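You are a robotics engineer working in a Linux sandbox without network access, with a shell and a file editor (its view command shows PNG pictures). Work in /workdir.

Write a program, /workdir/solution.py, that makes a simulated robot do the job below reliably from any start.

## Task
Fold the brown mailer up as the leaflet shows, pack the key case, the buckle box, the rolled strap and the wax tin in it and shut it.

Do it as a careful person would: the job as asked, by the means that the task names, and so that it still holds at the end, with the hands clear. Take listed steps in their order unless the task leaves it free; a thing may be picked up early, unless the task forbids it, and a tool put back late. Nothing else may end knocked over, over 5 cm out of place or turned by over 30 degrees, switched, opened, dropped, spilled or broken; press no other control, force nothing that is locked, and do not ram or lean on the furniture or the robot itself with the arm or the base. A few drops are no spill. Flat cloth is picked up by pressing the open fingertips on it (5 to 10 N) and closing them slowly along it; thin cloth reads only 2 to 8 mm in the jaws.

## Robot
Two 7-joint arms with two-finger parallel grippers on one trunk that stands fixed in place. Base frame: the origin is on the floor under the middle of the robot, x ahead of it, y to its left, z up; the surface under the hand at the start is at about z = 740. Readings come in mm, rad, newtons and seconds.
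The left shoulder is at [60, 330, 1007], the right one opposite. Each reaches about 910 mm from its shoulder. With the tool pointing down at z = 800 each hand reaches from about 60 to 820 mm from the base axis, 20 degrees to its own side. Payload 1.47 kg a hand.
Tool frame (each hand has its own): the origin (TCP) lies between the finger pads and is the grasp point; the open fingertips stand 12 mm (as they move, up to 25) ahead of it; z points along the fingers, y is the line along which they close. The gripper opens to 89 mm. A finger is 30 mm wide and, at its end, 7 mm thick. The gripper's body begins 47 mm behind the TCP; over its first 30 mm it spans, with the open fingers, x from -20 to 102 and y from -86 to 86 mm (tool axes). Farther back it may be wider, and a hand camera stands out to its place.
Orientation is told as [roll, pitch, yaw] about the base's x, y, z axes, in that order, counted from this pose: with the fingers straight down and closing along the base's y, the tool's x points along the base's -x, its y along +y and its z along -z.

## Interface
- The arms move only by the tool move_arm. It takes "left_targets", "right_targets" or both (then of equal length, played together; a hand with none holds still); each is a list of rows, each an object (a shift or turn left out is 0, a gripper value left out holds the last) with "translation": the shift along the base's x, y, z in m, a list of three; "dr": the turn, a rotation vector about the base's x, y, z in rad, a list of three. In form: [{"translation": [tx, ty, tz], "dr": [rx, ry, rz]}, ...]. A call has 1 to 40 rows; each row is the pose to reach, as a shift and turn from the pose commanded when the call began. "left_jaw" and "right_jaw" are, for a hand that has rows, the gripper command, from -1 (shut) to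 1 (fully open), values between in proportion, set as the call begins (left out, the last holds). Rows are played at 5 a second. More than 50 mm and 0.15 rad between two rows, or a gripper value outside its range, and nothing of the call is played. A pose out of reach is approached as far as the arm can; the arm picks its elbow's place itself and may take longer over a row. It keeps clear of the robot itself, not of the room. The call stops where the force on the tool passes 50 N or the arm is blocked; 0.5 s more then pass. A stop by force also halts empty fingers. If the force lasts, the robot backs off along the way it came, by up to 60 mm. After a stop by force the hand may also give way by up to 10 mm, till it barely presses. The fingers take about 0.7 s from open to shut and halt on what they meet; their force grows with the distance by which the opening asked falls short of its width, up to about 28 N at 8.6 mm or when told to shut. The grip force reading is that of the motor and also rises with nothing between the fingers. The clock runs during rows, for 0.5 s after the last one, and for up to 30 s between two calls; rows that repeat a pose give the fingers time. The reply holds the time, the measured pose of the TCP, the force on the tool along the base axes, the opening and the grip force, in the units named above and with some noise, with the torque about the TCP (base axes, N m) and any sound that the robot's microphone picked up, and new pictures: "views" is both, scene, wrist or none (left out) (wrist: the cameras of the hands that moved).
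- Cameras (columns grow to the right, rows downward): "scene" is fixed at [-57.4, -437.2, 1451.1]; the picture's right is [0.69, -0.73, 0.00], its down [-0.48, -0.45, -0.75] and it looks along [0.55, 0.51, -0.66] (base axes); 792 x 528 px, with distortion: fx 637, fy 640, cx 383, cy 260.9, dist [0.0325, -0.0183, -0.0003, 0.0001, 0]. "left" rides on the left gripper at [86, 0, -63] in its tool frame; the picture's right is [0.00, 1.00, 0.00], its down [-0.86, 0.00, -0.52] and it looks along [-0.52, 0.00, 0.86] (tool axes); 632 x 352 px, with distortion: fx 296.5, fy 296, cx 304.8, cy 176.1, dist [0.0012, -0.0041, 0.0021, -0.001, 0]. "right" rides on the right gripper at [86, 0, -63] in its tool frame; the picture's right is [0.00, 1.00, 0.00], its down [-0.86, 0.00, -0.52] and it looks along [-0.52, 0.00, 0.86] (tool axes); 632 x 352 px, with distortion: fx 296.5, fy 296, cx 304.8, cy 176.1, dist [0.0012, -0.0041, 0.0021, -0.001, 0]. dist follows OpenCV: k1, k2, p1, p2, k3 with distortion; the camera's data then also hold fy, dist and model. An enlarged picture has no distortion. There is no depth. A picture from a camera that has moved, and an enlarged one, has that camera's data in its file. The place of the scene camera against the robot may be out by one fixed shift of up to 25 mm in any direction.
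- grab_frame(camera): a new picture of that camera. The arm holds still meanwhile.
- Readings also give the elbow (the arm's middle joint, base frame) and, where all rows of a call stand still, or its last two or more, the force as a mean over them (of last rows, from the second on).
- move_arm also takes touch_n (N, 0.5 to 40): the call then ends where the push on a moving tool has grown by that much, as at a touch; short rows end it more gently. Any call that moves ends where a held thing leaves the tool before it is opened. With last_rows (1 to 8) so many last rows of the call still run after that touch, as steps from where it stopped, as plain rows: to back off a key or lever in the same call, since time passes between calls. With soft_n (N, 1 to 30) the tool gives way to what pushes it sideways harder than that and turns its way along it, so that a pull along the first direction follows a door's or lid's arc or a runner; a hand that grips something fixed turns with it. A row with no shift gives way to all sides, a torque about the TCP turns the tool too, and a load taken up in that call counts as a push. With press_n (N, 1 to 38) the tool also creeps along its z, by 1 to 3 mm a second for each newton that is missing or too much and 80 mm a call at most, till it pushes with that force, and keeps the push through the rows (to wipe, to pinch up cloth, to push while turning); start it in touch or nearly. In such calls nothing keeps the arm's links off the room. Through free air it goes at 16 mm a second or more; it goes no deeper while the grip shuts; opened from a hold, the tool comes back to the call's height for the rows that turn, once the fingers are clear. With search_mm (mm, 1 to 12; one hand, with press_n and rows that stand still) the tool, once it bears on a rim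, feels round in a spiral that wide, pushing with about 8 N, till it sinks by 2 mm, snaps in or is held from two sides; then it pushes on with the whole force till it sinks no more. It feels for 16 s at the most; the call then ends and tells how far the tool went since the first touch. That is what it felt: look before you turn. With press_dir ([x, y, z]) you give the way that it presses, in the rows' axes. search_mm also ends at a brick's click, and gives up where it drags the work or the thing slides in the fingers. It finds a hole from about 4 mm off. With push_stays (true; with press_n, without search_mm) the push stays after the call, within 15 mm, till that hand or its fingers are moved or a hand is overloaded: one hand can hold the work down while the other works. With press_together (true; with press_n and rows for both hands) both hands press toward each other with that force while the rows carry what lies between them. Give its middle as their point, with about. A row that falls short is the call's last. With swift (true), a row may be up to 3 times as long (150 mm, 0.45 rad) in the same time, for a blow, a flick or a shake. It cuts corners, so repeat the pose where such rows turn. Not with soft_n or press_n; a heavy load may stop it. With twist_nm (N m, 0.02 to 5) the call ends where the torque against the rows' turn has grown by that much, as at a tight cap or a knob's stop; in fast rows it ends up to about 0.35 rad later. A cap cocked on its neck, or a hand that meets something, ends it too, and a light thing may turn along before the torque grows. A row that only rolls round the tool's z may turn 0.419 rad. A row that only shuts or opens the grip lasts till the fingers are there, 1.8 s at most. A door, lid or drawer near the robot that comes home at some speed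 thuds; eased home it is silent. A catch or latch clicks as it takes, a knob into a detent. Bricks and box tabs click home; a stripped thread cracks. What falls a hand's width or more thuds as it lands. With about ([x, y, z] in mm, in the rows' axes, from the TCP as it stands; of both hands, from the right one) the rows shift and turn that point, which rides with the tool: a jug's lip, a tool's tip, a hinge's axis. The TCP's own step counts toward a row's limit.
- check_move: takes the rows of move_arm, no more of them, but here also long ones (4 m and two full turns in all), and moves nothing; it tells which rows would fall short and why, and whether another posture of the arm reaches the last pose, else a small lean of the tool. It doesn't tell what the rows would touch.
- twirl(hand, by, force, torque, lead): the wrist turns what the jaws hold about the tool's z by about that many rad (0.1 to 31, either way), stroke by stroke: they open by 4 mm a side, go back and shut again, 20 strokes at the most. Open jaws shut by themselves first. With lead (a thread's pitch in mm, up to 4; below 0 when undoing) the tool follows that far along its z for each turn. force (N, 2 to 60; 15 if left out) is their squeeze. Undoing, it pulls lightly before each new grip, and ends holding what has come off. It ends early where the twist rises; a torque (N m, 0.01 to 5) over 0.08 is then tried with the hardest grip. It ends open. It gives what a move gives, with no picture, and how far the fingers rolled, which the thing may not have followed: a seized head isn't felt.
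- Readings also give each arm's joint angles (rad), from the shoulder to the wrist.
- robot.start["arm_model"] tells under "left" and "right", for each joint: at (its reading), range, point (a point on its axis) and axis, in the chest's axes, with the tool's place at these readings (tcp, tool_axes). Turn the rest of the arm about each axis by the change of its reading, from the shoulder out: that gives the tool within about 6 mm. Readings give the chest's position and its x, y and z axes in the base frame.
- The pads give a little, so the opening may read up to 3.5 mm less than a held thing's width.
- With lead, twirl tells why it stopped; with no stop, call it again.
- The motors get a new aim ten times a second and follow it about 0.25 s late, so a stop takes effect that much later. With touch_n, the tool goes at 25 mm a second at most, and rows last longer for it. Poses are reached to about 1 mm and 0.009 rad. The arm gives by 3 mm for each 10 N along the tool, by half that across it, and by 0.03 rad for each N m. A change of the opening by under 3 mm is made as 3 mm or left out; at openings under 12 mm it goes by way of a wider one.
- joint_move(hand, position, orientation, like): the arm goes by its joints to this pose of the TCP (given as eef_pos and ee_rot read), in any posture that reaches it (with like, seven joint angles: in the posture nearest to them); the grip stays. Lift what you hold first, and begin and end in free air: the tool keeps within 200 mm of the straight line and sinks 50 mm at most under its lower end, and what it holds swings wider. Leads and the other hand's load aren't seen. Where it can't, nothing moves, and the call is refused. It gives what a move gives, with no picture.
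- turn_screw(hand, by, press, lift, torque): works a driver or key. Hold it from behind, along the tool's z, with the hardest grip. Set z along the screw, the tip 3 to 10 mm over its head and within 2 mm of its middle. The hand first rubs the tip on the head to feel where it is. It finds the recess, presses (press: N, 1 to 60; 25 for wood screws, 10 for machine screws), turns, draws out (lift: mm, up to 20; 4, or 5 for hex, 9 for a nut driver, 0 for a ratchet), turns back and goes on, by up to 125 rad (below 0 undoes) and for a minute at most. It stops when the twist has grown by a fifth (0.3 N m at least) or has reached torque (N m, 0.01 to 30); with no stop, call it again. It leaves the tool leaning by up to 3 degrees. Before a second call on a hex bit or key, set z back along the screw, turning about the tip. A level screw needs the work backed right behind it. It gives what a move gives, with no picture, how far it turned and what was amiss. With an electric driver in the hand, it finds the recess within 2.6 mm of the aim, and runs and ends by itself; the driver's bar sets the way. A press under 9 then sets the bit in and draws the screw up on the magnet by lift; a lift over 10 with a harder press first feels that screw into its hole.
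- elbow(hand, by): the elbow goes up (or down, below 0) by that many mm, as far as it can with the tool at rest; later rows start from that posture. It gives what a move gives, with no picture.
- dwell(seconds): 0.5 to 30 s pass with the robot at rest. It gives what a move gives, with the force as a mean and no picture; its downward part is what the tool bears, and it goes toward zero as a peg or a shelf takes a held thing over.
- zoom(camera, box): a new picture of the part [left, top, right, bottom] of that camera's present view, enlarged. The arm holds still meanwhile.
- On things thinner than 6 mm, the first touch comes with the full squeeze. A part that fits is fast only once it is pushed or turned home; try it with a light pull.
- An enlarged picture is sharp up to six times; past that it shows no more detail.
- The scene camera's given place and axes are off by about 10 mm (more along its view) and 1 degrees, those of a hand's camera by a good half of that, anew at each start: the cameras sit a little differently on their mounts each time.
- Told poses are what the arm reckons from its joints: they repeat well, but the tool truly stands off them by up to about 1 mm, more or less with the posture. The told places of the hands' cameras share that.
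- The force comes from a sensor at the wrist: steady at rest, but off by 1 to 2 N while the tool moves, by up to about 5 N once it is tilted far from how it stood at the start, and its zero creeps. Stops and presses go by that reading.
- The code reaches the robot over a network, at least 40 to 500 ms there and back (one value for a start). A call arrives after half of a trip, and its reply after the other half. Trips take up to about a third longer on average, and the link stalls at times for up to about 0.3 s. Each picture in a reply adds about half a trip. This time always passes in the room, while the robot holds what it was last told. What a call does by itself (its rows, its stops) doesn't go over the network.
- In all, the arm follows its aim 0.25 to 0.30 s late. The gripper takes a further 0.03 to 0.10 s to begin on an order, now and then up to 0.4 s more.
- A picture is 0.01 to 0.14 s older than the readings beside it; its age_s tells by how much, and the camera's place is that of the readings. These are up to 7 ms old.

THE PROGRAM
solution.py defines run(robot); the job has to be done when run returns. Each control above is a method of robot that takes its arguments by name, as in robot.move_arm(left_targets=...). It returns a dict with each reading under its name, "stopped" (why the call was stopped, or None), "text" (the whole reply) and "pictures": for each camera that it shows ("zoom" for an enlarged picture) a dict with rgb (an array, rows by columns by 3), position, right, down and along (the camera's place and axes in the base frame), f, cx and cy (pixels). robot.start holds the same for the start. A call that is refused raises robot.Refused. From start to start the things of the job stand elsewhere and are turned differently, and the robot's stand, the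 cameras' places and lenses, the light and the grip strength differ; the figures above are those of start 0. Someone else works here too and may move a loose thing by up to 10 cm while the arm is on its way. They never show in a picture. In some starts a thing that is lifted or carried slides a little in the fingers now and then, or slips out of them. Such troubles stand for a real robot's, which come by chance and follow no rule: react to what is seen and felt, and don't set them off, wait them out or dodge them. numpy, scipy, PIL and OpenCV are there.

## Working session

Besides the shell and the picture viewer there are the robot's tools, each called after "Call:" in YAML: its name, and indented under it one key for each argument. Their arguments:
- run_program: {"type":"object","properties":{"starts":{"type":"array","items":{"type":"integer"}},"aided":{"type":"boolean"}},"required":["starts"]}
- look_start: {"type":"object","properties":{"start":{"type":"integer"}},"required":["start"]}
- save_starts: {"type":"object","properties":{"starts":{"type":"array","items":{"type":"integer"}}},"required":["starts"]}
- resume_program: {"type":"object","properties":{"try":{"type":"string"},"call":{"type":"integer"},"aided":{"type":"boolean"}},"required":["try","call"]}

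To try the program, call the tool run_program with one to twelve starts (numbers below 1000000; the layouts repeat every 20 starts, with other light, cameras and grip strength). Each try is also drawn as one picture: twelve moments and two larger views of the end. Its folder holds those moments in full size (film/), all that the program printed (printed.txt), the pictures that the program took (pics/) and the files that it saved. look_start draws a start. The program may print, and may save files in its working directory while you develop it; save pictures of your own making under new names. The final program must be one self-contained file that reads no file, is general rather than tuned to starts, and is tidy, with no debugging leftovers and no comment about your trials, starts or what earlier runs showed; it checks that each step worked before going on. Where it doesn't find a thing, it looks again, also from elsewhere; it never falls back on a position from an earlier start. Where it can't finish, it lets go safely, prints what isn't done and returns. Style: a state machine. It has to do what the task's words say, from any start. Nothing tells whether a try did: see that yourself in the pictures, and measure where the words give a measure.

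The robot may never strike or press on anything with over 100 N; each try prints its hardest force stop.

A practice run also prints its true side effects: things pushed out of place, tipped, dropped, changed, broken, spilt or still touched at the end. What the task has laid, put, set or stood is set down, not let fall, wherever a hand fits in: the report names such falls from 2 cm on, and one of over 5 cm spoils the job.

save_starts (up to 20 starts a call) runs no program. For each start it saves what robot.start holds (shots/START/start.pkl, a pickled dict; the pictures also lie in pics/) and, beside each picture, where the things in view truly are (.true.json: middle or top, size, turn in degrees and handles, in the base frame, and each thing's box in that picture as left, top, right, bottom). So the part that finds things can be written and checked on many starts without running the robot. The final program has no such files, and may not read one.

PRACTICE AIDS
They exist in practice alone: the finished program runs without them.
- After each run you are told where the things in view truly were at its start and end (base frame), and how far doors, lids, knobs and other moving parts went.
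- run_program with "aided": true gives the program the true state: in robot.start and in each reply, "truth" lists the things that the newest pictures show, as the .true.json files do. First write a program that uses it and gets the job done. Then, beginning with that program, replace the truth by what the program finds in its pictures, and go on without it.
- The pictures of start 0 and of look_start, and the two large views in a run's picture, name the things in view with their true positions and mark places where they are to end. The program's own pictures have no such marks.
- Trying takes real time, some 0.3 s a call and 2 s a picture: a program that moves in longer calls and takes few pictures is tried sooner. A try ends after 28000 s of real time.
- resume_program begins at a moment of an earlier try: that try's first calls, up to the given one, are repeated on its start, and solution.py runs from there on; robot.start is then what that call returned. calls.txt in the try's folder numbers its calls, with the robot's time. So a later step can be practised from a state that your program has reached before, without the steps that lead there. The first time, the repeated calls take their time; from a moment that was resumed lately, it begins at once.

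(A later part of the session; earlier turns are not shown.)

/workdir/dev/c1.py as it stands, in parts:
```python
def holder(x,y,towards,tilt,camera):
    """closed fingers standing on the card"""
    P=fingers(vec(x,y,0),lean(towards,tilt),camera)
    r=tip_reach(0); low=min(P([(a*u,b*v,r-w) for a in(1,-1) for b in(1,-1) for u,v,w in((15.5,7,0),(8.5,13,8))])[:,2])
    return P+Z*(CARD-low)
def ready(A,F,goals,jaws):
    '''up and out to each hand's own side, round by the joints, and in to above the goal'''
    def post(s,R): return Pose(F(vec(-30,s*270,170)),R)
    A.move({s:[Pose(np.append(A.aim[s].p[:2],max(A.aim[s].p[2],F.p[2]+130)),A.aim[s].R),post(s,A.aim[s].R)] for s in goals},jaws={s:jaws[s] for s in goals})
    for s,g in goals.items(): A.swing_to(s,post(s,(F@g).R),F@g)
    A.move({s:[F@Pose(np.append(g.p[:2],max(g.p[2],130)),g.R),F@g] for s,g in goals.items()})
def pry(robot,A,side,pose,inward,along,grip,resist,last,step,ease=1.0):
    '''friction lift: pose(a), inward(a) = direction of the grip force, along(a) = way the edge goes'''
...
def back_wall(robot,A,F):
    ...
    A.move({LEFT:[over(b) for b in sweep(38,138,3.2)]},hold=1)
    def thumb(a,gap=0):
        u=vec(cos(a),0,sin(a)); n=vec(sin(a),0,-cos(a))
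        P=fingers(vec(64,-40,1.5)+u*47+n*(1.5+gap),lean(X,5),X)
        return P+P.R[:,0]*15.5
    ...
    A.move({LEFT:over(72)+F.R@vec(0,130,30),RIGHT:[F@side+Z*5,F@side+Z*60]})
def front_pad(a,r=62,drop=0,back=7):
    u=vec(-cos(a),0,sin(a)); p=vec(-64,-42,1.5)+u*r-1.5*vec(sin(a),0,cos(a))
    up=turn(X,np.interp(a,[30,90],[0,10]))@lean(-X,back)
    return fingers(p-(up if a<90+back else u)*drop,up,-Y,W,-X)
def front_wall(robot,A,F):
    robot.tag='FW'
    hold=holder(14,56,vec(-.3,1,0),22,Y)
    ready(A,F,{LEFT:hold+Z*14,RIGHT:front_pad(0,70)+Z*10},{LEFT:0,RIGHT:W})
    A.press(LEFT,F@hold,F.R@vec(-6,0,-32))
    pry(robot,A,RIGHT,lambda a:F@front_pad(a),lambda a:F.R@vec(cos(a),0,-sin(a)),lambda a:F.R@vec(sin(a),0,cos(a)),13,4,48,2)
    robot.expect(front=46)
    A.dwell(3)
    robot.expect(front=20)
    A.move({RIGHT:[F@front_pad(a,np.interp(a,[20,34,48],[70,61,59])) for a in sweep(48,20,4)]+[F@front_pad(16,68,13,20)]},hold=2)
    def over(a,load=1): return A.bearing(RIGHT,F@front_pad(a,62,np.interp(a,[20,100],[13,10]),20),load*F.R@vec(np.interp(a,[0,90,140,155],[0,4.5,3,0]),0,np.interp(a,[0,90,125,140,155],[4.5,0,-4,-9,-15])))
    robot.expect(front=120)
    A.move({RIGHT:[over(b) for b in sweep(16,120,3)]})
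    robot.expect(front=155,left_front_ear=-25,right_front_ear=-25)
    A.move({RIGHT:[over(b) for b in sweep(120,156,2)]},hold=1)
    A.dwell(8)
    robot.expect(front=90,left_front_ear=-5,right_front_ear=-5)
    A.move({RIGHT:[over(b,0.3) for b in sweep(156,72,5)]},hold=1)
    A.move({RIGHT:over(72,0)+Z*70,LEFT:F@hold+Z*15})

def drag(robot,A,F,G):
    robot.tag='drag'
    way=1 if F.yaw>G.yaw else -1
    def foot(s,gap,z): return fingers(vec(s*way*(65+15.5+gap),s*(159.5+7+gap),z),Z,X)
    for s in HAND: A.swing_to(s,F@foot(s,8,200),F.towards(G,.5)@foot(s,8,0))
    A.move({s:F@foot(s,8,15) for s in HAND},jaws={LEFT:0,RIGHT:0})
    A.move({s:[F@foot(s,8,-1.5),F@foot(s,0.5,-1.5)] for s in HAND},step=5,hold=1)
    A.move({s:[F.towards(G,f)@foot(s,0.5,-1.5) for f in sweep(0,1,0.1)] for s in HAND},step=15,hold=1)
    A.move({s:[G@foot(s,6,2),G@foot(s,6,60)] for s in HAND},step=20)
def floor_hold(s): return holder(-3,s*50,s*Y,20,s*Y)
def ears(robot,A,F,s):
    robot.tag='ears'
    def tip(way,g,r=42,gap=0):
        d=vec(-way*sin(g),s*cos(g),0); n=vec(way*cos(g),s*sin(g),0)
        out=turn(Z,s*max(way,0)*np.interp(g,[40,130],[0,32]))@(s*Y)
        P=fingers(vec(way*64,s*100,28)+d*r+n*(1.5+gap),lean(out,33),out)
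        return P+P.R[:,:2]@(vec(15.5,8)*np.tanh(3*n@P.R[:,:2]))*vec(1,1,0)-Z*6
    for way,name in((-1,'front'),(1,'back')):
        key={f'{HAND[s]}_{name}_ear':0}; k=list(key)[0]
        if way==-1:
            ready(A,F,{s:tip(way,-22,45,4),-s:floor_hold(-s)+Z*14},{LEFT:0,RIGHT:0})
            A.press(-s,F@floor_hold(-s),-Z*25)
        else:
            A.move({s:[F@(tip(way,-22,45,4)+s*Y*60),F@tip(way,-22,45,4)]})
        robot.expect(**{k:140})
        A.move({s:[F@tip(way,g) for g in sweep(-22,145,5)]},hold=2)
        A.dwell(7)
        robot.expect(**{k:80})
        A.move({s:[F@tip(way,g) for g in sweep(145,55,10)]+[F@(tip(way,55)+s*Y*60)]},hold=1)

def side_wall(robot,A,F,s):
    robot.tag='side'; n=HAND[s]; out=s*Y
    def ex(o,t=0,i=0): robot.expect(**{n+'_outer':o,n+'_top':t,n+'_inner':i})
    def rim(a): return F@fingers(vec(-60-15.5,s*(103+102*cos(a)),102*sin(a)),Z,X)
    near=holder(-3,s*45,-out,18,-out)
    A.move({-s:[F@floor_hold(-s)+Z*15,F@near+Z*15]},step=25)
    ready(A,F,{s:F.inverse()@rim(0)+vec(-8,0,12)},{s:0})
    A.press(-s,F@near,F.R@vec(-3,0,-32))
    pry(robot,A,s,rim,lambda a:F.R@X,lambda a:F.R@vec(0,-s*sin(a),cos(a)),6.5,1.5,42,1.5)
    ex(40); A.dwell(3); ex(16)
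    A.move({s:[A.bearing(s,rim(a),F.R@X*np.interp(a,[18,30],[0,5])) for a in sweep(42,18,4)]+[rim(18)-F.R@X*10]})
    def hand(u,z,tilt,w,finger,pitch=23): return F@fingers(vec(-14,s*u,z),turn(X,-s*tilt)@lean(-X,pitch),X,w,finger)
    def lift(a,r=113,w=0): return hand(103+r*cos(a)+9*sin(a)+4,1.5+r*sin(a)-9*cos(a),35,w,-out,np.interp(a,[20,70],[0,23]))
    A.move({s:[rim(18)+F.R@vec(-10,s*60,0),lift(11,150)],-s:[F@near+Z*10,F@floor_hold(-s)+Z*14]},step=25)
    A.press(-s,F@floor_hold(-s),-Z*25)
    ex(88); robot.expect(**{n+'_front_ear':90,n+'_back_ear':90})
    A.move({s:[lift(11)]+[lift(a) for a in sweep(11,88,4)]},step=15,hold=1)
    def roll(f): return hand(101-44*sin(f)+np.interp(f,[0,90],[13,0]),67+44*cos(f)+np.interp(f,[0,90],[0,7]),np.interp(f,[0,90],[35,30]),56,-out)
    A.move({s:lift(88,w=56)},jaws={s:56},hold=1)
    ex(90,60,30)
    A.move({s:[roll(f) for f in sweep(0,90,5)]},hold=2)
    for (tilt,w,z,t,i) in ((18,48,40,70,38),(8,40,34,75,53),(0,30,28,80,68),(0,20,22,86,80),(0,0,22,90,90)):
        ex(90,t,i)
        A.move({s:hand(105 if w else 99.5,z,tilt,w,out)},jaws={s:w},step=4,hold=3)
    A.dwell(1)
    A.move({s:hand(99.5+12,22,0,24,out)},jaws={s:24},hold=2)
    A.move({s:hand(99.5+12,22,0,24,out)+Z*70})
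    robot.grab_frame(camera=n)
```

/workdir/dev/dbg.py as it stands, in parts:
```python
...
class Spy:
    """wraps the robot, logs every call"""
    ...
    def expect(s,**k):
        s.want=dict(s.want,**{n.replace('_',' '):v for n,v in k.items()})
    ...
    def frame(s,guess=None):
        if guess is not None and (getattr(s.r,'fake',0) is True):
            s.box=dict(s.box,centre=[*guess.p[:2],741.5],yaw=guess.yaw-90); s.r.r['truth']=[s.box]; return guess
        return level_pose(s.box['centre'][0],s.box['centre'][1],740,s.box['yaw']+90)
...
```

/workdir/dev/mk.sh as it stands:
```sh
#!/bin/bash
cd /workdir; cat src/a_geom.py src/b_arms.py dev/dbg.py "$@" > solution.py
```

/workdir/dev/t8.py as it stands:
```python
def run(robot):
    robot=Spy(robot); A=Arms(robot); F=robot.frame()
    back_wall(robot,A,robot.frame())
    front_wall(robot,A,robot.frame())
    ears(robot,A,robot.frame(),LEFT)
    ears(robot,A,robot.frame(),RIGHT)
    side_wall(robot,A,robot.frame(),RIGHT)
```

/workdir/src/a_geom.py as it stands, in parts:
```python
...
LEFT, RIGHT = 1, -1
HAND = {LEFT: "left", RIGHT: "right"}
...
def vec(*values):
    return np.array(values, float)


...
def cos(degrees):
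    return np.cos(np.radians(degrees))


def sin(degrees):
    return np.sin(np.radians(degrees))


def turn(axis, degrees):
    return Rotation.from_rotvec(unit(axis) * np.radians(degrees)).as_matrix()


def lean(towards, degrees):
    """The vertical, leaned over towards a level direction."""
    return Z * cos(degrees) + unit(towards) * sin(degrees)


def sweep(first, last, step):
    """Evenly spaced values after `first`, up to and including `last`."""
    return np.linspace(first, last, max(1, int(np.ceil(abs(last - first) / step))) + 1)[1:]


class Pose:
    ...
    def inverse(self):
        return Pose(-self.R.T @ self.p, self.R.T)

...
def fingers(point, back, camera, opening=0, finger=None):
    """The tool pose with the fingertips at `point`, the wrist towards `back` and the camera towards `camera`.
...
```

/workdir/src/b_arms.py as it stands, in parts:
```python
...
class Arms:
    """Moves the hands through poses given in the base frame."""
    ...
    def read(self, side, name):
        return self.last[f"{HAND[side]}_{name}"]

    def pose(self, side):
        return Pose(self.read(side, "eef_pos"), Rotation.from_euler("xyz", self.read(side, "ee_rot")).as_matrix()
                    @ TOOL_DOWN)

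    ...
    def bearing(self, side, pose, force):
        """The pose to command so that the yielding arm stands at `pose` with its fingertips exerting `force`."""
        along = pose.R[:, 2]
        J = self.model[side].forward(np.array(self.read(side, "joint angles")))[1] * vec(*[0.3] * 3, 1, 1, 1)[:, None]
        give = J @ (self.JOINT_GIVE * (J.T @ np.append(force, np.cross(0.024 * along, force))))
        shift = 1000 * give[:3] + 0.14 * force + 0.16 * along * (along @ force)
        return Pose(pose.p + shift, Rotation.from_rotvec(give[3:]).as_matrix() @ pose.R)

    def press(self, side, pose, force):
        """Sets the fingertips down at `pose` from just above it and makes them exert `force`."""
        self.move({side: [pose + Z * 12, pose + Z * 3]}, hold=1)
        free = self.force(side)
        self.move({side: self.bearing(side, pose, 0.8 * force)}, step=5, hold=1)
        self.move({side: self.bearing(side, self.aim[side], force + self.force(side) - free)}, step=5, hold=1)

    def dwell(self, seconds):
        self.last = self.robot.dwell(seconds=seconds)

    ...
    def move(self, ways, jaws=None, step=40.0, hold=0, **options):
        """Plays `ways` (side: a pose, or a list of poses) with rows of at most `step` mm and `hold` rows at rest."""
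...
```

```bash
cd /workdir; python3 - <<'E'
s=open('dev/c1.py').read()
s=s.replace("s*Y*60)","s*Y*85)")
s=s.replace("(0,30,28,80,68),(0,20,22,86,80),(0,0,22,90,90)","(0,30,30,80,68),(0,20,28,86,80),(0,0,28,90,90)").replace("hand(99.5+12,22,","hand(99.5+12,28,")
open('dev/c1.py','w').write(s)
E
dev/mk.sh dev/c1.py dev/t8.py; python3 dev/fake.py 11 035 0 | grep -v "rib/\|extra\|grip"
```

```text
0 t16  L[-0 -0 0]w0 R[-0 0 0]w0 (427,232,0) 18/0 
left min [-0.6, -0.8, -0.4, 1.7, -0.1, 0.3, -0.1] max [0.2, 0.6, 0.1, 3.0, 1.7, 1.3, 2.1]
right min [0.2, 0.0, -0.9, 0.4, -0.6, -0.1, -0.9] max [1.8, 1.3, 0.5, 2.4, 1.4, 1.5, 2.6]
t 350
33 FW L.knuck/l wing 3@8; L.knuck/lid 3@8
42 FW L.link/front 2@35
60 ears L.blackbox/l wing 2@9; L.inlink/l front ear 3@1
74 ears R.blackbox/r wing 2@9; R.inlink/r front ear 3@1
96 side R.inlink/r outer 3@2; R.inlink/r top 3@2
```

Call:
resume_program:
  try: "030_start11"
  call: 6
  aided: true

```text
start 11: the program crashed; ended at 132 s after 39 calls; force stops 0; side effects: mailer is still touched; picture: runs/036_start11/film.png
truly, at the start (base frame, mm): brown mailer middle [425.0, 232.0, 741.0], turned -107.0 degrees; key case middle [456.0, -230.0, 758.0], turned 82.0 degrees; brown mailer inside top [428.0, 231.0, 743.0], turned -107.0 degrees; buckle box middle [547.0, -245.0, 759.0], turned 82.0 degrees; rolled strap middle [560.0, -149.0, 759.0], turned 82.0 degrees; wax tin middle [470.0, -130.0, 758.0], turned 82.0 degrees; spares board middle [513.0, -195.0, 744.0], turned 82.0 degrees; brown mailer back wall middle [516.0, 203.0, 741.0], turned to -0.0 degrees (shut 90.0, open 0.0); brown mailer right outer wall middle [384.0, 103.0, 741.0], turned to 0.0 degrees (shut 90.0, open 0.0); brown mailer front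 wall middle [334.0, 261.0, 741.0], turned to 0.0 degrees (shut 90.0, open 0.0); brown mailer right back ear middle [476.0, 81.0, 741.0], turned to 0.0 degrees (shut 90.0, open 0.0); brown mailer right front ear middle [296.0, 138.0, 741.0], turned to -0.0 degrees (shut 90.0, open 0.0); brown mailer right wall top middle [374.0, 70.0, 741.0], turned to 0.0 degrees (shut 90.0, open 0.0); brown mailer left outer wall middle [465.0, 361.0, 741.0], turned to 0.0 degrees (shut 90.0, open 0.0); brown mailer right inner wall middle [363.0, 37.0, 741.0], turned to 0.0 degrees (shut 90.0, open 0.0); brown mailer left back ear middle [553.0, 326.0, 741.0], turned to 0.0 degrees (shut 90.0, open 0.0)
truly, at the end (base frame, mm): brown mailer middle [421.0, 232.0, 741.0], turned -69.0 degrees; key case middle [456.0, -230.0, 758.0], turned 82.0 degrees; brown mailer inside top [425.0, 234.0, 743.0], turned -69.0 degrees; buckle box middle [547.0, -245.0, 759.0], turned 82.0 degrees; rolled strap middle [560.0, -149.0, 759.0], turned 82.0 degrees; wax tin middle [470.0, -130.0, 758.0], turned 82.0 degrees; brown mailer left outer wall middle [374.0, 358.0, 741.0], turned to 0.0 degrees (shut 90.0, open 0.0); brown mailer front wall middle [332.0, 198.0, 742.0], turned to 0.1 degrees (shut 90.0, open 0.0); brown mailer back wall middle [483.0, 256.0, 773.0], turned to 86.5 degrees (shut 90.0, open 0.0); brown mailer left back ear middle [451.0, 377.0, 771.0], turned to -28.2 degrees (shut 90.0, open 0.0); brown mailer right front ear middle [379.0, 78.0, 742.0], turned to 0.2 degrees (shut 90.0, open 0.0); brown mailer left wall top middle [361.0, 391.0, 742.0], turned to 0.0 degrees (shut 90.0, open 0.0); brown mailer left front ear middle [288.0, 319.0, 742.0], turned to 0.2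 degrees (shut 90.0, open 0.0); brown mailer left lid wing middle [446.0, 365.0, 868.0], turned to 1.5 degrees (shut 90.0, open 0.0); brown mailer lid middle [488.0, 257.0, 867.0], turned to 0.9 degrees (shut 90.0, open 0.0); brown mailer right outer wall middle [469.0, 106.0, 742.0], turned to 0.2 degrees (shut 90.0, open 0.0)
truly, parts that move: brown mailer back wall turns from 90 (shut) to 0 (open) degrees: -0 at the start, -0 to 157.4 on the way, 86.5 at the end; brown mailer right outer wall turns from 90 (shut) to 0 (open) degrees: 0 at the start, -0.1 to 0.2 on the way, 0.2 at the end; brown mailer front wall turns from 90 (shut) to 0 (open) degrees: 0 at the start, -0.1 to 1 on the way, 0.1 at the end; brown mailer right back ear turns from 90 (shut) to 0 (open) degrees: 0 at the start, -60.4 to 0 on the way, -28.3 at the end; brown mailer right front ear turns from 90 (shut) to 0 (open) degrees: -0 at the start, -0 to 0.2 on the way, 0.2 at the end; brown mailer right wall top turns from 90 (shut) to 0 (open) degrees: 0 at the start, -0.6 to 0 on the way, -0.4 at the end; brown mailer left outer wall turns from 90 (shut) to 0 (open) degrees: 0 at the start, 0 to 0.1 on the way, 0 at the end; brown mailer right inner wall turns from 90 (shut) to 0 (open) degrees: 0 at the start, 0 to 0.7 on the way, 0.3 at the end
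0 t16  L[-0 -0 0]w0 R[-0 0 0]w0 (427,232,0) 18/0 
6 t30 BW L[-0 -0 -0]w60 R[-3 -0 20]w0 (427,232,-0) 18/0 
7 t31 BW L[-0 -0 -0]w60 R[-1 0 27]w0 (427,232,-0) 18/0 
9 t34 BW L[9 3 -0]w62 R[-2 -0 28]w0 (426,232,-0) 18/0 
extra -2.0
10 t43 BW L[4 2 3]w62 R[-2 -0 28]w0 (426,232,-0) 18/0 back=41 LW=4 lid=15
grip 6.4 lift 2.0
12 t50 BW L[-0 -0 0]w60 R[-2 -0 28]w0 (426,232,-0) 18/0 back=11 LW=1 lid=-1
13 t58 BW L[0 -0 1]w60 R[-2 -0 28]w0 (426,232,-0) 18/0 back=103 LW=5 lid=8
15 t62 BW L[-1 -0 -0]w60 R[-2 0 28]w0 (426,232,-0) 18/0 back=49 LW=1 lid=1
16 t67 BW L[-1 -0 -0]w60 R[-1 -0 -0]w0 (426,232,-0) 18/0 
18 t70 BW L[-0 -0 -0]w60 R[-2 -1 21]w0 (426,232,0) 18/0 
19 t71 BW L[-1 -0 -0]w60 R[-0 -0 27]w0 (426,232,0) 18/0 
20 t78 BW L[1 -1 0]w61 R[-1 -1 28]w0 (426,232,0) 18/0 LW=7 lid=10
21 t82 BW L[-0 0 1]w60 R[-0 0 0]w0 (427,234,0) 19/0 back=136
22 t86 BW L[-0 -0 -0]w60 R[4 -1 24]w0 (422,231,-0) 18/0 RBE=-18 back=145 LW=2 lid=2
23 t94 BW L[-1 -0 -0]w60 R[2 -1 21]w0 (422,231,-0) 18/0 RBE=-60 back=157 LBE=-60
24 t99 BW L[-0 -0 0]w60 R[-0 0 0]w0 (419,232,-0) 19/0 RBE=-28
26 t102 BW L[0 -0 -0]w60 R[-2 -1 18]w0 (419,232,0) 19/0 
27 t103 BW L[0 -1 0]w60 R[-1 -1 26]w0 (419,232,0) 19/0 
28 t106 BW L[-1 -0 -0]w60 R[-1 -1 25]w0 (419,232,0) 19/0 back=86 LBE=-28 lid=1
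29 t108 BW L[-1 -0 -0]w60 R[-0 0 -0]w0 (419,232,0) 19/0 
35 t121 FW L[-0 2 31]w0 R[-0 0 0]w60 (419,232,-0) 19/0 
36 t122 FW L[7 -0 30]w0 R[-0 0 0]w60 (419,232,-0) 19/0 
38 t126 FW L[7 -1 29]w0 R[-10 -0 -0]w62 (420,232,-0) 20/0 
extra 3.5
39 t132 FW L[7 -1 30]w0 R[-0 0 0]w60 (421,232,-0) 21/0 
grip 0.0 lift 0.0
Traceback (most recent call last):
  File "solution.py", line 495, in run
    front_wall(robot,A,robot.frame())
    ~~~~~~~~~~^^^^^^^^^^^^^^^^^^^^^^^
  File "solution.py", line 419, in front_wall
    pry(robot,A,RIGHT,lambda a:F@front_pad(a),lambda a:F.R@vec(cos(a),0,-sin(a)),lambda a:F.R@vec(sin(a),0,cos(a)),13,4,48,2)
    ~~~^^^^^^^^^^^^^^^^^^^^^^^^^^^^^^^^^^^^^^^^^^^^^^^^^^^^^^^^^^^^^^^^^^^^^^^^^^^^^^^^^^^^^^^^^^^^^^^^^^^^^^^^^^^^^^^^^^^^^^
  File "solution.py", line 367, in pry
    if f@inward(last)<1.5 and getattr(robot.r,'fake',0) is not True: raise Trouble('no lift')
                                                                     ^^^^^^^^^^^^^^^^^^^^^^^^
<run_path>.Trouble: no lift
```

```bash
cd /workdir; grep -n "" runs/035_*/calls.txt | sed -n '56,62p' | cut -c1-150; cat > dev/t9.py <<'E'
def run(robot):
    robot=Spy(robot); A=Arms(robot); F=robot.frame(); s=LEFT; robot.quiet=True
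    def tip(way,g,r=42,gap=0):
        d=vec(-way*sin(g),s*cos(g),0); n=vec(way*cos(g),s*sin(g),0)
        out=turn(Z,s*max(way,0)*np.interp(g,[40,130],[0,32]))@(s*Y)
        P=fingers(vec(way*64,s*100,28)+d*r+n*(1.5+gap),lean(out,33),out)
        return P+P.R[:,:2]@(vec(15.5,8)*np.tanh(3*n@P.R[:,:2]))*vec(1,1,0)-Z*6
    g0=-10
    for g,T in((125,0),(125,0),(125,0),(125,4),(125,8),(125,16),(125,30),(125,60),(125,0),(125,0)):
        A.move({s:[F@tip(-1,b) for b in sweep(g0,g,10)]},hold=1)
        for k in range(int(np.ceil(T/30))): A.dwell(min(T,30))
        a=robot.ang['left front ear']; g0=40
        A.move({s:[F@tip(-1,b) for b in sweep(g,g0,10)]},hold=1)
        b=robot.ang['left front ear']; A.dwell(5)
        print(T,a,b,robot.ang['left front ear'])
E
dev/mk.sh dev/c1.py dev/t9.py
```

```text
56:56 174.1 s move_arm
57:57 175.3 s move_arm
58:58 177.1 s move_arm
59:59 178.3 s move_arm
60:60 185.6 s move_arm
61:61 193.1 s dwell
62:62 196.2 s move_arm
```

Call:
resume_program:
  try: "035_start11"
  call: 59
  aided: true

```text
start 11: the program ran to its end; ended at 409 s after 36 calls; force stops 0; side effects: mailer is still touched; picture: runs/037_start11/film.png
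truly, at the start (base frame, mm): brown mailer middle [425.0, 232.0, 741.0], turned -107.0 degrees; key case middle [456.0, -230.0, 758.0], turned 82.0 degrees; brown mailer inside top [428.0, 231.0, 743.0], turned -107.0 degrees; buckle box middle [547.0, -245.0, 759.0], turned 82.0 degrees; rolled strap middle [560.0, -149.0, 759.0], turned 82.0 degrees; wax tin middle [470.0, -130.0, 758.0], turned 82.0 degrees; spares board middle [513.0, -195.0, 744.0], turned 82.0 degrees; brown mailer back wall middle [516.0, 203.0, 741.0], turned to -0.0 degrees (shut 90.0, open 0.0); brown mailer right outer wall middle [384.0, 103.0, 741.0], turned to 0.0 degrees (shut 90.0, open 0.0); brown mailer front wall middle [334.0, 261.0, 741.0], turned to 0.0 degrees (shut 90.0, open 0.0); brown mailer right back ear middle [476.0, 81.0, 741.0], turned to 0.0 degrees (shut 90.0, open 0.0); brown mailer right front ear middle [296.0, 138.0, 741.0], turned to -0.0 degrees (shut 90.0, open 0.0); brown mailer right wall top middle [374.0, 70.0, 741.0], turned to 0.0 degrees (shut 90.0, open 0.0); brown mailer left outer wall middle [465.0, 361.0, 741.0], turned to 0.0 degrees (shut 90.0, open 0.0); brown mailer right inner wall middle [363.0, 37.0, 741.0], turned to 0.0 degrees (shut 90.0, open 0.0); brown mailer left back ear middle [553.0, 326.0, 741.0], turned to 0.0 degrees (shut 90.0, open 0.0)
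truly, at the end (base frame, mm): brown mailer middle [437.0, 235.0, 741.0], turned -66.0 degrees; brown mailer inside top [441.0, 236.0, 743.0], turned -66.0 degrees; buckle box middle [547.0, -245.0, 759.0], turned 82.0 degrees; rolled strap middle [560.0, -149.0, 759.0], turned 82.0 degrees; brown mailer left front ear middle [351.0, 317.0, 778.0], turned to 69.2 degrees (shut 90.0, open 0.0); brown mailer left wall top middle [368.0, 390.0, 742.0], turned to 1.0 degrees (shut 90.0, open 0.0); brown mailer left outer wall middle [382.0, 358.0, 741.0], turned to -0.0 degrees (shut 90.0, open 0.0); brown mailer left inner wall middle [354.0, 422.0, 742.0], turned to -0.0 degrees (shut 90.0, open 0.0); brown mailer right outer wall middle [492.0, 111.0, 742.0], turned to 0.1 degrees (shut 90.0, open 0.0); brown mailer front wall middle [371.0, 206.0, 772.0], turned to 75.3 degrees (shut 90.0, open 0.0); brown mailer back wall middle [503.0, 264.0, 772.0], turned to 74.5 degrees (shut 90.0, open 0.0); brown mailer right front ear middle [423.0, 88.0, 771.0], turned to -0.8 degrees (shut 90.0, open 0.0); brown mailer right back ear middle [555.0, 147.0, 770.0], turned to -0.9 degrees (shut 90.0, open 0.0); brown mailer left back ear middle [451.0, 382.0, 771.0], turned to -1.0 degrees (shut 90.0, open 0.0); brown mailer right inner wall middle [520.0, 48.0, 742.0], turned to 0.4 degrees (shut 90.0, open 0.0); brown mailer lid middle [526.0, 274.0, 863.0], turned to 0.6 degrees (shut 90.0, open 0.0)
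truly, parts that move: brown mailer back wall turns from 90 (shut) to 0 (open) degrees: -0 at the start, -0 to 102.6 on the way, 74.5 at the end; brown mailer right outer wall turns from 90 (shut) to 0 (open) degrees: 0 at the start, 0 to 0.3 on the way, 0.1 at the end; brown mailer front wall turns from 90 (shut) to 0 (open) degrees: 0 at the start, -0.1 to 142.7 on the way, 75.3 at the end; brown mailer right back ear turns from 90 (shut) to 0 (open) degrees: 0 at the start, -2.2 to 0 on the way, -0.9 at the end; brown mailer right front ear turns from 90 (shut) to 0 (open) degrees: -0 at the start, -13.6 to 0.2 on the way, -0.8 at the end; brown mailer right wall top turns from 90 (shut) to 0 (open) degrees: 0 at the start, -0.7 to 0 on the way, -0.5 at the end; brown mailer left outer wall turns from 90 (shut) to 0 (open) degrees: 0 at the start, -0.2 to 0 on the way, -0 at the end; brown mailer right inner wall turns from 90 (shut) to 0 (open) degrees: 0 at the start, 0 to 0.8 on the way, 0.4 at the end
0 t178  L[-1 -0 -1]w0 R[-1 0 27]w0 (437,235,-0) 24/0 front=84 back=75
0 122.3 61.9 61.9
0 120.0 64.2 64.2
0 119.5 65.8 65.8
4 119.4 69.0 69.0
8 118.9 69.0 69.0
16 119.1 69.2 69.2
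30 118.4 69.2 69.2
60 118.9 69.2 69.2
0 118.5 69.2 69.2
0 118.4 69.2 69.2
```

```bash
cd /workdir; python3 - <<'E'
s=open('dev/c1.py').read()
old=s[s.index("    def thumb(a,gap=0):"):s.index("def front_pad")]
new='''    A.dwell(5)
    robot.expect(back=76,lid=2)
    A.move({LEFT:[over(b) for b in sweep(138,60,6)]},hold=1)
    A.move({LEFT:over(60)+F.R@vec(0,130,30),RIGHT:[F@side+Z*5,F@side+Z*60]})
'''
s=s.replace(old,new)
old=s[s.index("def front_wall"):s.index("def drag")]
new='''def front_wall(robot,A,F):
    robot.tag='FW'
    line=holder(8,-18,Y,33,Y); hold=holder(14,56,vec(-.2,1,0),25,Y)
    ready(A,F,{LEFT:line+Z*14,RIGHT:front_pad(0,70)+Z*10},{LEFT:0,RIGHT:W})
    A.press(LEFT,F@line,F.R@vec(-6,0,-30))
    pry(robot,A,RIGHT,lambda a:F@front_pad(a),lambda a:F.R@vec(cos(a),0,-sin(a)),lambda a:F.R@vec(sin(a),0,cos(a)),13,4,48,2)
    robot.expect(front=46)
    A.dwell(3)
    robot.expect(front=20)
    A.move({RIGHT:[F@front_pad(a,np.interp(a,[20,34,48],[70,61,59])) for a in sweep(48,20,4)]+[F@front_pad(16,68,13,20)]},hold=2)
    A.move({LEFT:[F@line+Z*5,F@line+Z*14,F@hold+Z*14]},step=25)
    A.press(LEFT,F@hold,F.R@vec(-2,0,-30))
    def over(a,load=1): return A.bearing(RIGHT,F@front_pad(a,62,np.interp(a,[20,100],[13,10]),20),load*F.R@vec(np.interp(a,[0,90,140],[0,4,2]),0,np.interp(a,[0,90,125,140],[4.5,0,-4,-7])))
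    robot.expect(front=138)
    A.move({RIGHT:[over(b) for b in sweep(16,139,3.2)]},hold=1)
    A.dwell(5)
    robot.expect(front=81)
    A.move({RIGHT:[over(b,0.3) for b in sweep(139,66,5)]},hold=1)
    A.move({RIGHT:over(66,0)+Z*70,LEFT:F@hold+Z*15})

'''
s=s.replace(old,new)
s=s.replace("sweep(-22,145,5)","sweep(-12,145,5)").replace("tip(way,-22,45,4)","tip(way,-12,45,6)").replace("A.dwell(7)","A.dwell(4)")
s=s[:s.index("def side_wall")]+'''def side_wall(robot,A,F,s,first):
    robot.tag='side'; n=HAND[s]; out=s*Y
    def ex(o,t=0,i=0): robot.expect(**{n+'_outer':o,n+'_top':t,n+'_inner':i})
    def rim(a): return F@fingers(vec(-60-15.5,s*(103+102*cos(a)),102*sin(a)),Z,X)
    near=holder(-3,s*70,-out,20,-out)
    ready(A,F,{s:F.inverse()@rim(0)+vec(-8,0,12),-s:near+Z*14},{LEFT:0,RIGHT:0})
    A.press(-s,F@near,F.R@vec(-3,0,-32))
    pry(robot,A,s,rim,lambda a:F.R@X,lambda a:F.R@vec(0,-s*sin(a),cos(a)),6,1.5,42,1.5)
    ex(40); A.dwell(3); ex(16)
    A.move({s:[A.bearing(s,rim(a),F.R@X*np.interp(a,[18,30],[0,5])) for a in sweep(42,18,4)]+[rim(18)-F.R@X*10]})
    def hand(u,z,tilt,w,finger,pitch=14): return F@fingers(vec(-30,s*u,z),turn(X,-s*tilt)@lean(-X,pitch),X,w,finger)
    def lift(a,r=113,w=0): return hand(103+r*cos(a)+9*sin(a)+4,1.5+r*sin(a)-9*cos(a),35,w,-out,np.interp(a,[20,70],[0,14]))
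    A.move({s:[rim(18)+F.R@vec(-10,s*60,0),lift(11,150)],-s:[F@near+Z*10,F@floor_hold(-s)+Z*14]},step=25)
    A.press(-s,F@floor_hold(-s),-Z*25)
    ex(88); robot.expect(**{n+'_front_ear':90,n+'_back_ear':90})
    A.move({s:[lift(11)]+[lift(a) for a in sweep(11,88,4)]},step=15,hold=1)
    def roll(f): return hand(101-44*sin(f)+np.interp(f,[0,90],[13,0]),67+44*cos(f)+np.interp(f,[0,90],[0,7]),np.interp(f,[0,90],[35,30]),56,-out)
    A.move({s:lift(88,w=56)},jaws={s:56},hold=1)
    ex(90,50,38)
    A.move({s:[roll(f) for f in sweep(0,90,5)]},hold=2)
    if first:
        clamp=F@fingers(vec(11,-s*103,25),lean(-X,32),X)
        A.move({-s:[F@floor_hold(-s)+Z*5,F@floor_hold(-s)+Z*85,clamp+Z*65]})
        A.move({-s:[clamp+Z*60,clamp]},jaws={-s:36},step=20)
        A.move({-s:clamp},jaws={-s:0},hold=3)
        robot.expect(front=90,back=90)
        A.move({-s:A.bearing(-s,clamp-Z*7,-Z*15)},step=3,hold=2)
        A.move({-s:A.bearing(-s,clamp-Z*13,-Z*22)},step=3,hold=2)
    for (tilt,w,z,t,i) in ((18,48,42,70,38),(8,40,36,75,53),(0,30,30,80,68),(0,20,27,86,80),(0,0,27,90,90)):
        ex(90,t,i)
        A.move({s:hand(105 if w else 99.5,z,tilt,w,out)},jaws={s:w},step=4,hold=3)
    A.dwell(1)
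    A.move({s:hand(99.5,27,0,0,out)},jaws={s:24},hold=2)
    if first: A.move({-s:clamp},jaws={-s:30},hold=2)
    A.move({h:A.pose(h)+Z*80 for h in HAND})
    robot.grab_frame(camera=n)
'''
open('dev/c1.py','w').write(s)
E
cat > dev/t8.py <<'E'
def run(robot):
    robot=Spy(robot); A=Arms(robot); F=robot.frame()
    back_wall(robot,A,robot.frame())
    front_wall(robot,A,robot.frame())
    ears(robot,A,robot.frame(),LEFT)
    ears(robot,A,robot.frame(),RIGHT)
    side_wall(robot,A,robot.frame(),LEFT,True)
    side_wall(robot,A,robot.frame(),RIGHT,False)
E
dev/mk.sh dev/c1.py dev/t8.py; python3 dev/fake.py 11 035 0 | grep -v "extra\|grip"
```

```text
0 t16  L[-0 -0 0]w0 R[-0 0 0]w0 (427,232,0) 18/0 
left min [-0.6, -0.8, -0.7, 1.7, -0.1, 0.2, -1.1] max [0.3, 0.6, 0.6, 3.1, 1.7, 1.3, 2.1]
right min [0.2, -0.0, -0.4, 1.3, -1.1, -0.0, -0.9] max [1.5, 0.9, 0.4, 2.4, 1.1, 1.1, 2.6]
t 399
12 BW L.rib/lid -4@12; L.rib/l wing -4@12
13 BW L.rib/l wing -0@40
15 BW L.rib/l wing -3@2; L.blackbox/tuck 2@12
20 BW L.rib/l wing -4@27
22 BW L.rib/l wing -3@2
40 FW L.link/front 3@32
47 ears L.rib/l front ear 2@9
51 ears L.rib/l front ear -2@4
54 ears L.blackbox/l wing -3@7; L.rib/l back ear -2@7
55 ears L.inlink/l front ear -1@28; L.link/l front ear 3@28
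57 ears L.inlink/l front ear 1@1; L.link/l front ear 2@3
61 ears R.rib/r front ear 2@9
65 ears R.rib/r front ear -2@4
68 ears R.blackbox/r wing -3@7; R.rib/r back ear -2@7
69 ears R.rib/r back ear -4@4; R.inlink/r front ear -1@28; R.link/r front ear 3@28
71 ears R.inlink/r front ear 1@1; R.link/r front ear 2@3
84 side R.camera/r front ear 1@5; R.camera/r back ear 2@5
88 side L.rib/l inner 1@20
90 side L.rib/l inner -1@4
93 side R.inlink/r front ear -4@1; R.rib/r back ear -2@1; R.rib/r front ear -2@1; R.link/r front ear 2@1
94 side R.link/r front ear -2@3; L.camera/l wing 2@5
95 side R.palm/r front ear 2@2
96 side L.rib/l inner 2@3
97 side L.rib/l inner 0@3; L.camera/lid 3@3
98 side L.rib/l inner -1@2
99 side L.rib/l inner 2@2
100 side L.rib/l inner -2@2; L.rib/l outer -0@1; L.rib/l top -0@1; L.inlink/l top 2@2; L.inlink/l inner 2@2; L.inlink/l outer 3@1; L.rib/l front ear 3@1
104 side L.camera/tuck 3@1
118 side L.camera/l outer -7@5; L.camera/l top -7@5; L.camera/l inner -2@5; L.camera/l front ear 0@5
122 side R.rib/r inner 1@20
124 side R.rib/r inner -1@4; R.camera/r wing 2@20
125 side R.rib/r inner 2@3
126 side R.rib/r inner 0@3; R.camera/lid 3@3
127 side R.rib/r inner -1@2
128 side R.rib/r inner 2@2
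129 side R.rib/r inner -2@2; R.rib/r outer -0@1; R.rib/r top -0@1; R.inlink/r top 2@2; R.inlink/r inner 2@2; R.inlink/r outer 3@1; R.rib/r front ear 3@1
132 side R.camera/tuck 3@1
```

```bash
cd /workdir; python3 - <<'E'
s=open('dev/c1.py').read()
s=s.replace("near=holder(-3,s*70,-out,20,-out)","near=holder(-3,s*70,-out,10,-out)").replace("pitch=14","pitch=17").replace("[0,14]))","[0,17]))")
old=s[s.index("    def tip(way,g"):s.index("    for way,name in")]
new='''    def tip(way,g,r=42,gap=0):
        d=vec(-way*sin(g),s*cos(g),0); n=vec(way*cos(g),s*sin(g),0)
        out=turn(Z,s*max(way,0)*np.interp(g,[40,130],[0,32]))@(s*Y)
        P=fingers(vec(way*69,s*100,28)+d*r+n*(1.5+gap),lean(out,np.interp(g,[0,40],[38,33])),out)
        return P+P.R[:,:2]@(vec(15.5,8)*np.tanh(3*n@P.R[:,:2]))*vec(1,1,0)-Z*6
'''
s=s.replace(old,new).replace("tip(way,-12,45,6)","tip(way,-8,47,8)").replace("[F@tip(way,g) for g in sweep(-12,145,5)]","[F@tip(way,g,np.interp(g,[0,40],[47,42])) for g in sweep(-8,145,5)]")
open('dev/c1.py','w').write(s)
E
dev/mk.sh dev/c1.py dev/t8.py; python3 dev/fake.py 11 035 0 | grep -v "extra\|grip" | grep "ears\|camera\|min"
```

```text
left min [-0.7, -0.9, -0.7, 1.7, -0.1, 0.1, -1.1] max [0.4, 0.6, 0.8, 3.1, 1.7, 1.3, 2.1]
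right min [0.2, -0.0, -0.6, 1.0, -1.1, -0.0, -0.9] max [1.5, 1.0, 0.5, 2.4, 1.2, 1.1, 2.6]
51 ears L.rib/l front ear -1@27
54 ears L.rib/l back ear 3@7
65 ears R.rib/r front ear -1@33
68 ears R.rib/r back ear 3@7
69 ears R.rib/r back ear -3@3
118 side L.camera/l top 2@5; L.camera/l inner 2@5
```

```bash
cd /workdir; python3 - <<'E'
s=open('dev/c1.py').read()
s=s.replace("-s:[F@near+Z*10,F@floor_hold(-s)+Z*14]},step=25)","-s:[F@near+Z*30,F@floor_hold(-s)+Z*30]},step=25)")
open('dev/c1.py','w').write(s)
E
dev/mk.sh dev/c1.py dev/t8.py; python3 -c "
import pickle;s=pickle.load(open('shots/11/start.pkl','rb'));print(s['arm_model']['left']['range'])"
```

```text
[[-3.05433, 3.05433], [-2.02458, 2.05949], [-3.05433, 3.05433], [-0.05236, 3.15905], [-3.05433, 3.05433], [-1.65806, 3.10669], [-3.05433, 3.05433]]
```

Call:
resume_program:
  try: "030_start11"
  call: 6
  aided: true

```text
start 11: the program crashed; ended at 261 s after 81 calls; force stops 0; side effects: mailer is still touched; picture: runs/038_start11/film.png
truly, at the start (base frame, mm): brown mailer middle [425.0, 232.0, 741.0], turned -107.0 degrees; key case middle [456.0, -230.0, 758.0], turned 82.0 degrees; brown mailer inside top [428.0, 231.0, 743.0], turned -107.0 degrees; buckle box middle [547.0, -245.0, 759.0], turned 82.0 degrees; rolled strap middle [560.0, -149.0, 759.0], turned 82.0 degrees; wax tin middle [470.0, -130.0, 758.0], turned 82.0 degrees; spares board middle [513.0, -195.0, 744.0], turned 82.0 degrees; brown mailer back wall middle [516.0, 203.0, 741.0], turned to -0.0 degrees (shut 90.0, open 0.0); brown mailer right outer wall middle [384.0, 103.0, 741.0], turned to 0.0 degrees (shut 90.0, open 0.0); brown mailer front wall middle [334.0, 261.0, 741.0], turned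 to 0.0 degrees (shut 90.0, open 0.0); brown mailer right back ear middle [476.0, 81.0, 741.0], turned to 0.0 degrees (shut 90.0, open 0.0); brown mailer right front ear middle [296.0, 138.0, 741.0], turned to -0.0 degrees (shut 90.0, open 0.0); brown mailer right wall top middle [374.0, 70.0, 741.0], turned to 0.0 degrees (shut 90.0, open 0.0); brown mailer left outer wall middle [465.0, 361.0, 741.0], turned to 0.0 degrees (shut 90.0, open 0.0); brown mailer right inner wall middle [363.0, 37.0, 741.0], turned to 0.0 degrees (shut 90.0, open 0.0); brown mailer left back ear middle [553.0, 326.0, 741.0], turned to 0.0 degrees (shut 90.0, open 0.0)
truly, at the end (base frame, mm): brown mailer middle [457.0, 250.0, 741.0], turned -65.0 degrees; key case middle [456.0, -230.0, 758.0], turned 82.0 degrees; brown mailer inside top [461.0, 252.0, 743.0], turned -65.0 degrees; buckle box middle [547.0, -245.0, 759.0], turned 82.0 degrees; rolled strap middle [560.0, -149.0, 759.0], turned 82.0 degrees; wax tin middle [470.0, -130.0, 758.0], turned 82.0 degrees; brown mailer left front ear middle [364.0, 321.0, 782.0], turned to 82.4 degrees (shut 90.0, open 0.0); brown mailer left outer wall middle [399.0, 372.0, 742.0], turned to 0.1 degrees (shut 90.0, open 0.0); brown mailer front wall middle [386.0, 216.0, 769.0], turned to 61.6 degrees (shut 90.0, open 0.0); brown mailer left back ear middle [467.0, 397.0, 771.0], turned to 5.9 degrees (shut 90.0, open 0.0); brown mailer back wall middle [525.0, 282.0, 771.0], turned to 68.8 degrees (shut 90.0, open 0.0); brown mailer left wall top middle [385.0, 403.0, 742.0], turned to -0.0 degrees (shut 90.0, open 0.0); brown mailer left inner wall middle [370.0, 435.0, 742.0], turned to 0.0 degrees (shut 90.0, open 0.0); brown mailer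 left lid wing middle [507.0, 401.0, 860.0], turned to 1.2 degrees (shut 90.0, open 0.0); brown mailer lid middle [556.0, 297.0, 858.0], turned to -0.3 degrees (shut 90.0, open 0.0); brown mailer right front ear middle [453.0, 133.0, 782.0], turned to 81.7 degrees (shut 90.0, open 0.0)
truly, parts that move: brown mailer back wall turns from 90 (shut) to 0 (open) degrees: -0 at the start, -0 to 102.5 on the way, 68.8 at the end; brown mailer right outer wall turns from 90 (shut) to 0 (open) degrees: 0 at the start, -0.1 to 0.4 on the way, 0.1 at the end; brown mailer front wall turns from 90 (shut) to 0 (open) degrees: 0 at the start, -0.1 to 111.9 on the way, 61.6 at the end; brown mailer right back ear turns from 90 (shut) to 0 (open) degrees: 0 at the start, -2.9 to 0 on the way, -1.4 at the end; brown mailer right front ear turns from 90 (shut) to 0 (open) degrees: -0 at the start, -1.1 to 141.9 on the way, 81.7 at the end; brown mailer right wall top turns from 90 (shut) to 0 (open) degrees: 0 at the start, -0.6 to 0 on the way, -0.3 at the end; brown mailer left outer wall turns from 90 (shut) to 0 (open) degrees: 0 at the start, 0 to 0.4 on the way, 0.1 at the end; brown mailer right inner wall turns from 90 (shut) to 0 (open) degrees: 0 at the start, 0 to 0.8 on the way, 0.4 at the end
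38,239,-0) 26/0 
43 t147 FW L[-1 -1 -1]w0 R[-0 0 0]w60 (434,236,-0) 27/0 front=65
47 t156 ears L[-1 -0 -1]w0 R[-0 0 0]w0 (446,236,0) 26/0 back=69 front=58
49 t159 ears L[-1 -0 -0]w0 R[-2 -1 20]w0 (446,236,-0) 26/0 
50 t160 ears L[-0 -0 -0]w0 R[-1 0 27]w0 (446,236,-0) 26/0 
51 t167 ears L[-0 -0 0]w0 R[-1 0 27]w0 (446,236,-0) 26/0 LFE=143
53 t175 ears L[-1 -0 -1]w0 R[-1 0 27]w0 (446,236,-0) 26/0 LFE=83
54 t177 ears L[-0 14 6]w0 R[-1 -4 27]w0 (454,233,-0) 21/0 LBE=11
55 t184 ears L[-1 0 0]w0 R[-1 -5 28]w0 (454,233,-0) 21/0 LFE=109 back=76 front=62 LBE=6
57 t192 ears L[-0 -0 -0]w0 R[-1 -5 28]w0 (454,233,-0) 21/0 front=57
58 t195 ears L[-0 -0 -1]w0 R[-0 0 0]w0 (450,232,-0) 21/0 LFE=82
61 t201 ears L[-1 0 -0]w0 R[0 0 0]w0 (457,249,-0) 26/0 back=69 front=52
63 t203 ears L[-2 1 20]w0 R[-0 0 0]w0 (457,249,-0) 26/0 
64 t204 ears L[-2 0 25]w0 R[-0 0 0]w0 (457,249,-0) 26/0 
65 t212 ears L[-1 1 25]w0 R[0 -0 1]w0 (457,249,-0) 26/0 front=58 RFE=142
67 t219 ears L[-1 1 25]w0 R[-0 0 0]w0 (457,249,-0) 26/0 RFE=82
68 t221 ears L[-1 -0 25]w0 R[-1 -1 0]w0 (457,249,-0) 26/0 RBE=-3
69 t229 ears L[-1 0 25]w0 R[-0 -0 1]w0 (457,249,-0) 26/0 front=64 RFE=100
71 t237 ears L[-1 0 25]w0 R[-0 0 0]w0 (457,249,-0) 26/0 front=62 RFE=82
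72 t239 side L[-0 0 -1]w0 R[-0 0 0]w0 (456,249,-0) 26/0 
77 t249 side L[-0 -0 -1]w0 R[1 -0 25]w0 (456,249,-0) 26/0 
78 t251 side L[-0 0 -1]w0 R[0 0 0]w0 (456,249,-0) 26/0  STOP stopped in row 3 (right hand): the arm was blocked; the commanded pose is now the measured one
79 t252 side L[-1 -0 -1]w0 R[-0 -0 2]w0 (456,249,-0) 26/0 
80 t254 side L[-1 0 -1]w0 R[-1 -0 2]w0 (457,250,-0) 25/0 
extra 6.0
grip 0.0 lift 0.2
Traceback (most recent call last):
  File "solution.py", line 494, in run
    side_wall(robot,A,robot.frame(),LEFT,True)
    ~~~~~~~~~^^^^^^^^^^^^^^^^^^^^^^^^^^^^^^^^^
  File "solution.py", line 459, in side_wall
    pry(robot,A,s,rim,lambda a:F.R@X,lambda a:F.R@vec(0,-s*sin(a),cos(a)),6,1.5,42,1.5)
    ~~~^^^^^^^^^^^^^^^^^^^^^^^^^^^^^^^^^^^^^^^^^^^^^^^^^^^^^^^^^^^^^^^^^^^^^^^^^^^^^^^^
  File "solution.py", line 367, in pry
    if f@inward(last)<1.5 and getattr(robot.r,'fake',0) is not True: raise Trouble('no lift')
                                                                     ^^^^^^^^^^^^^^^^^^^^^^^^
<run_path>.Trouble: no lift
```

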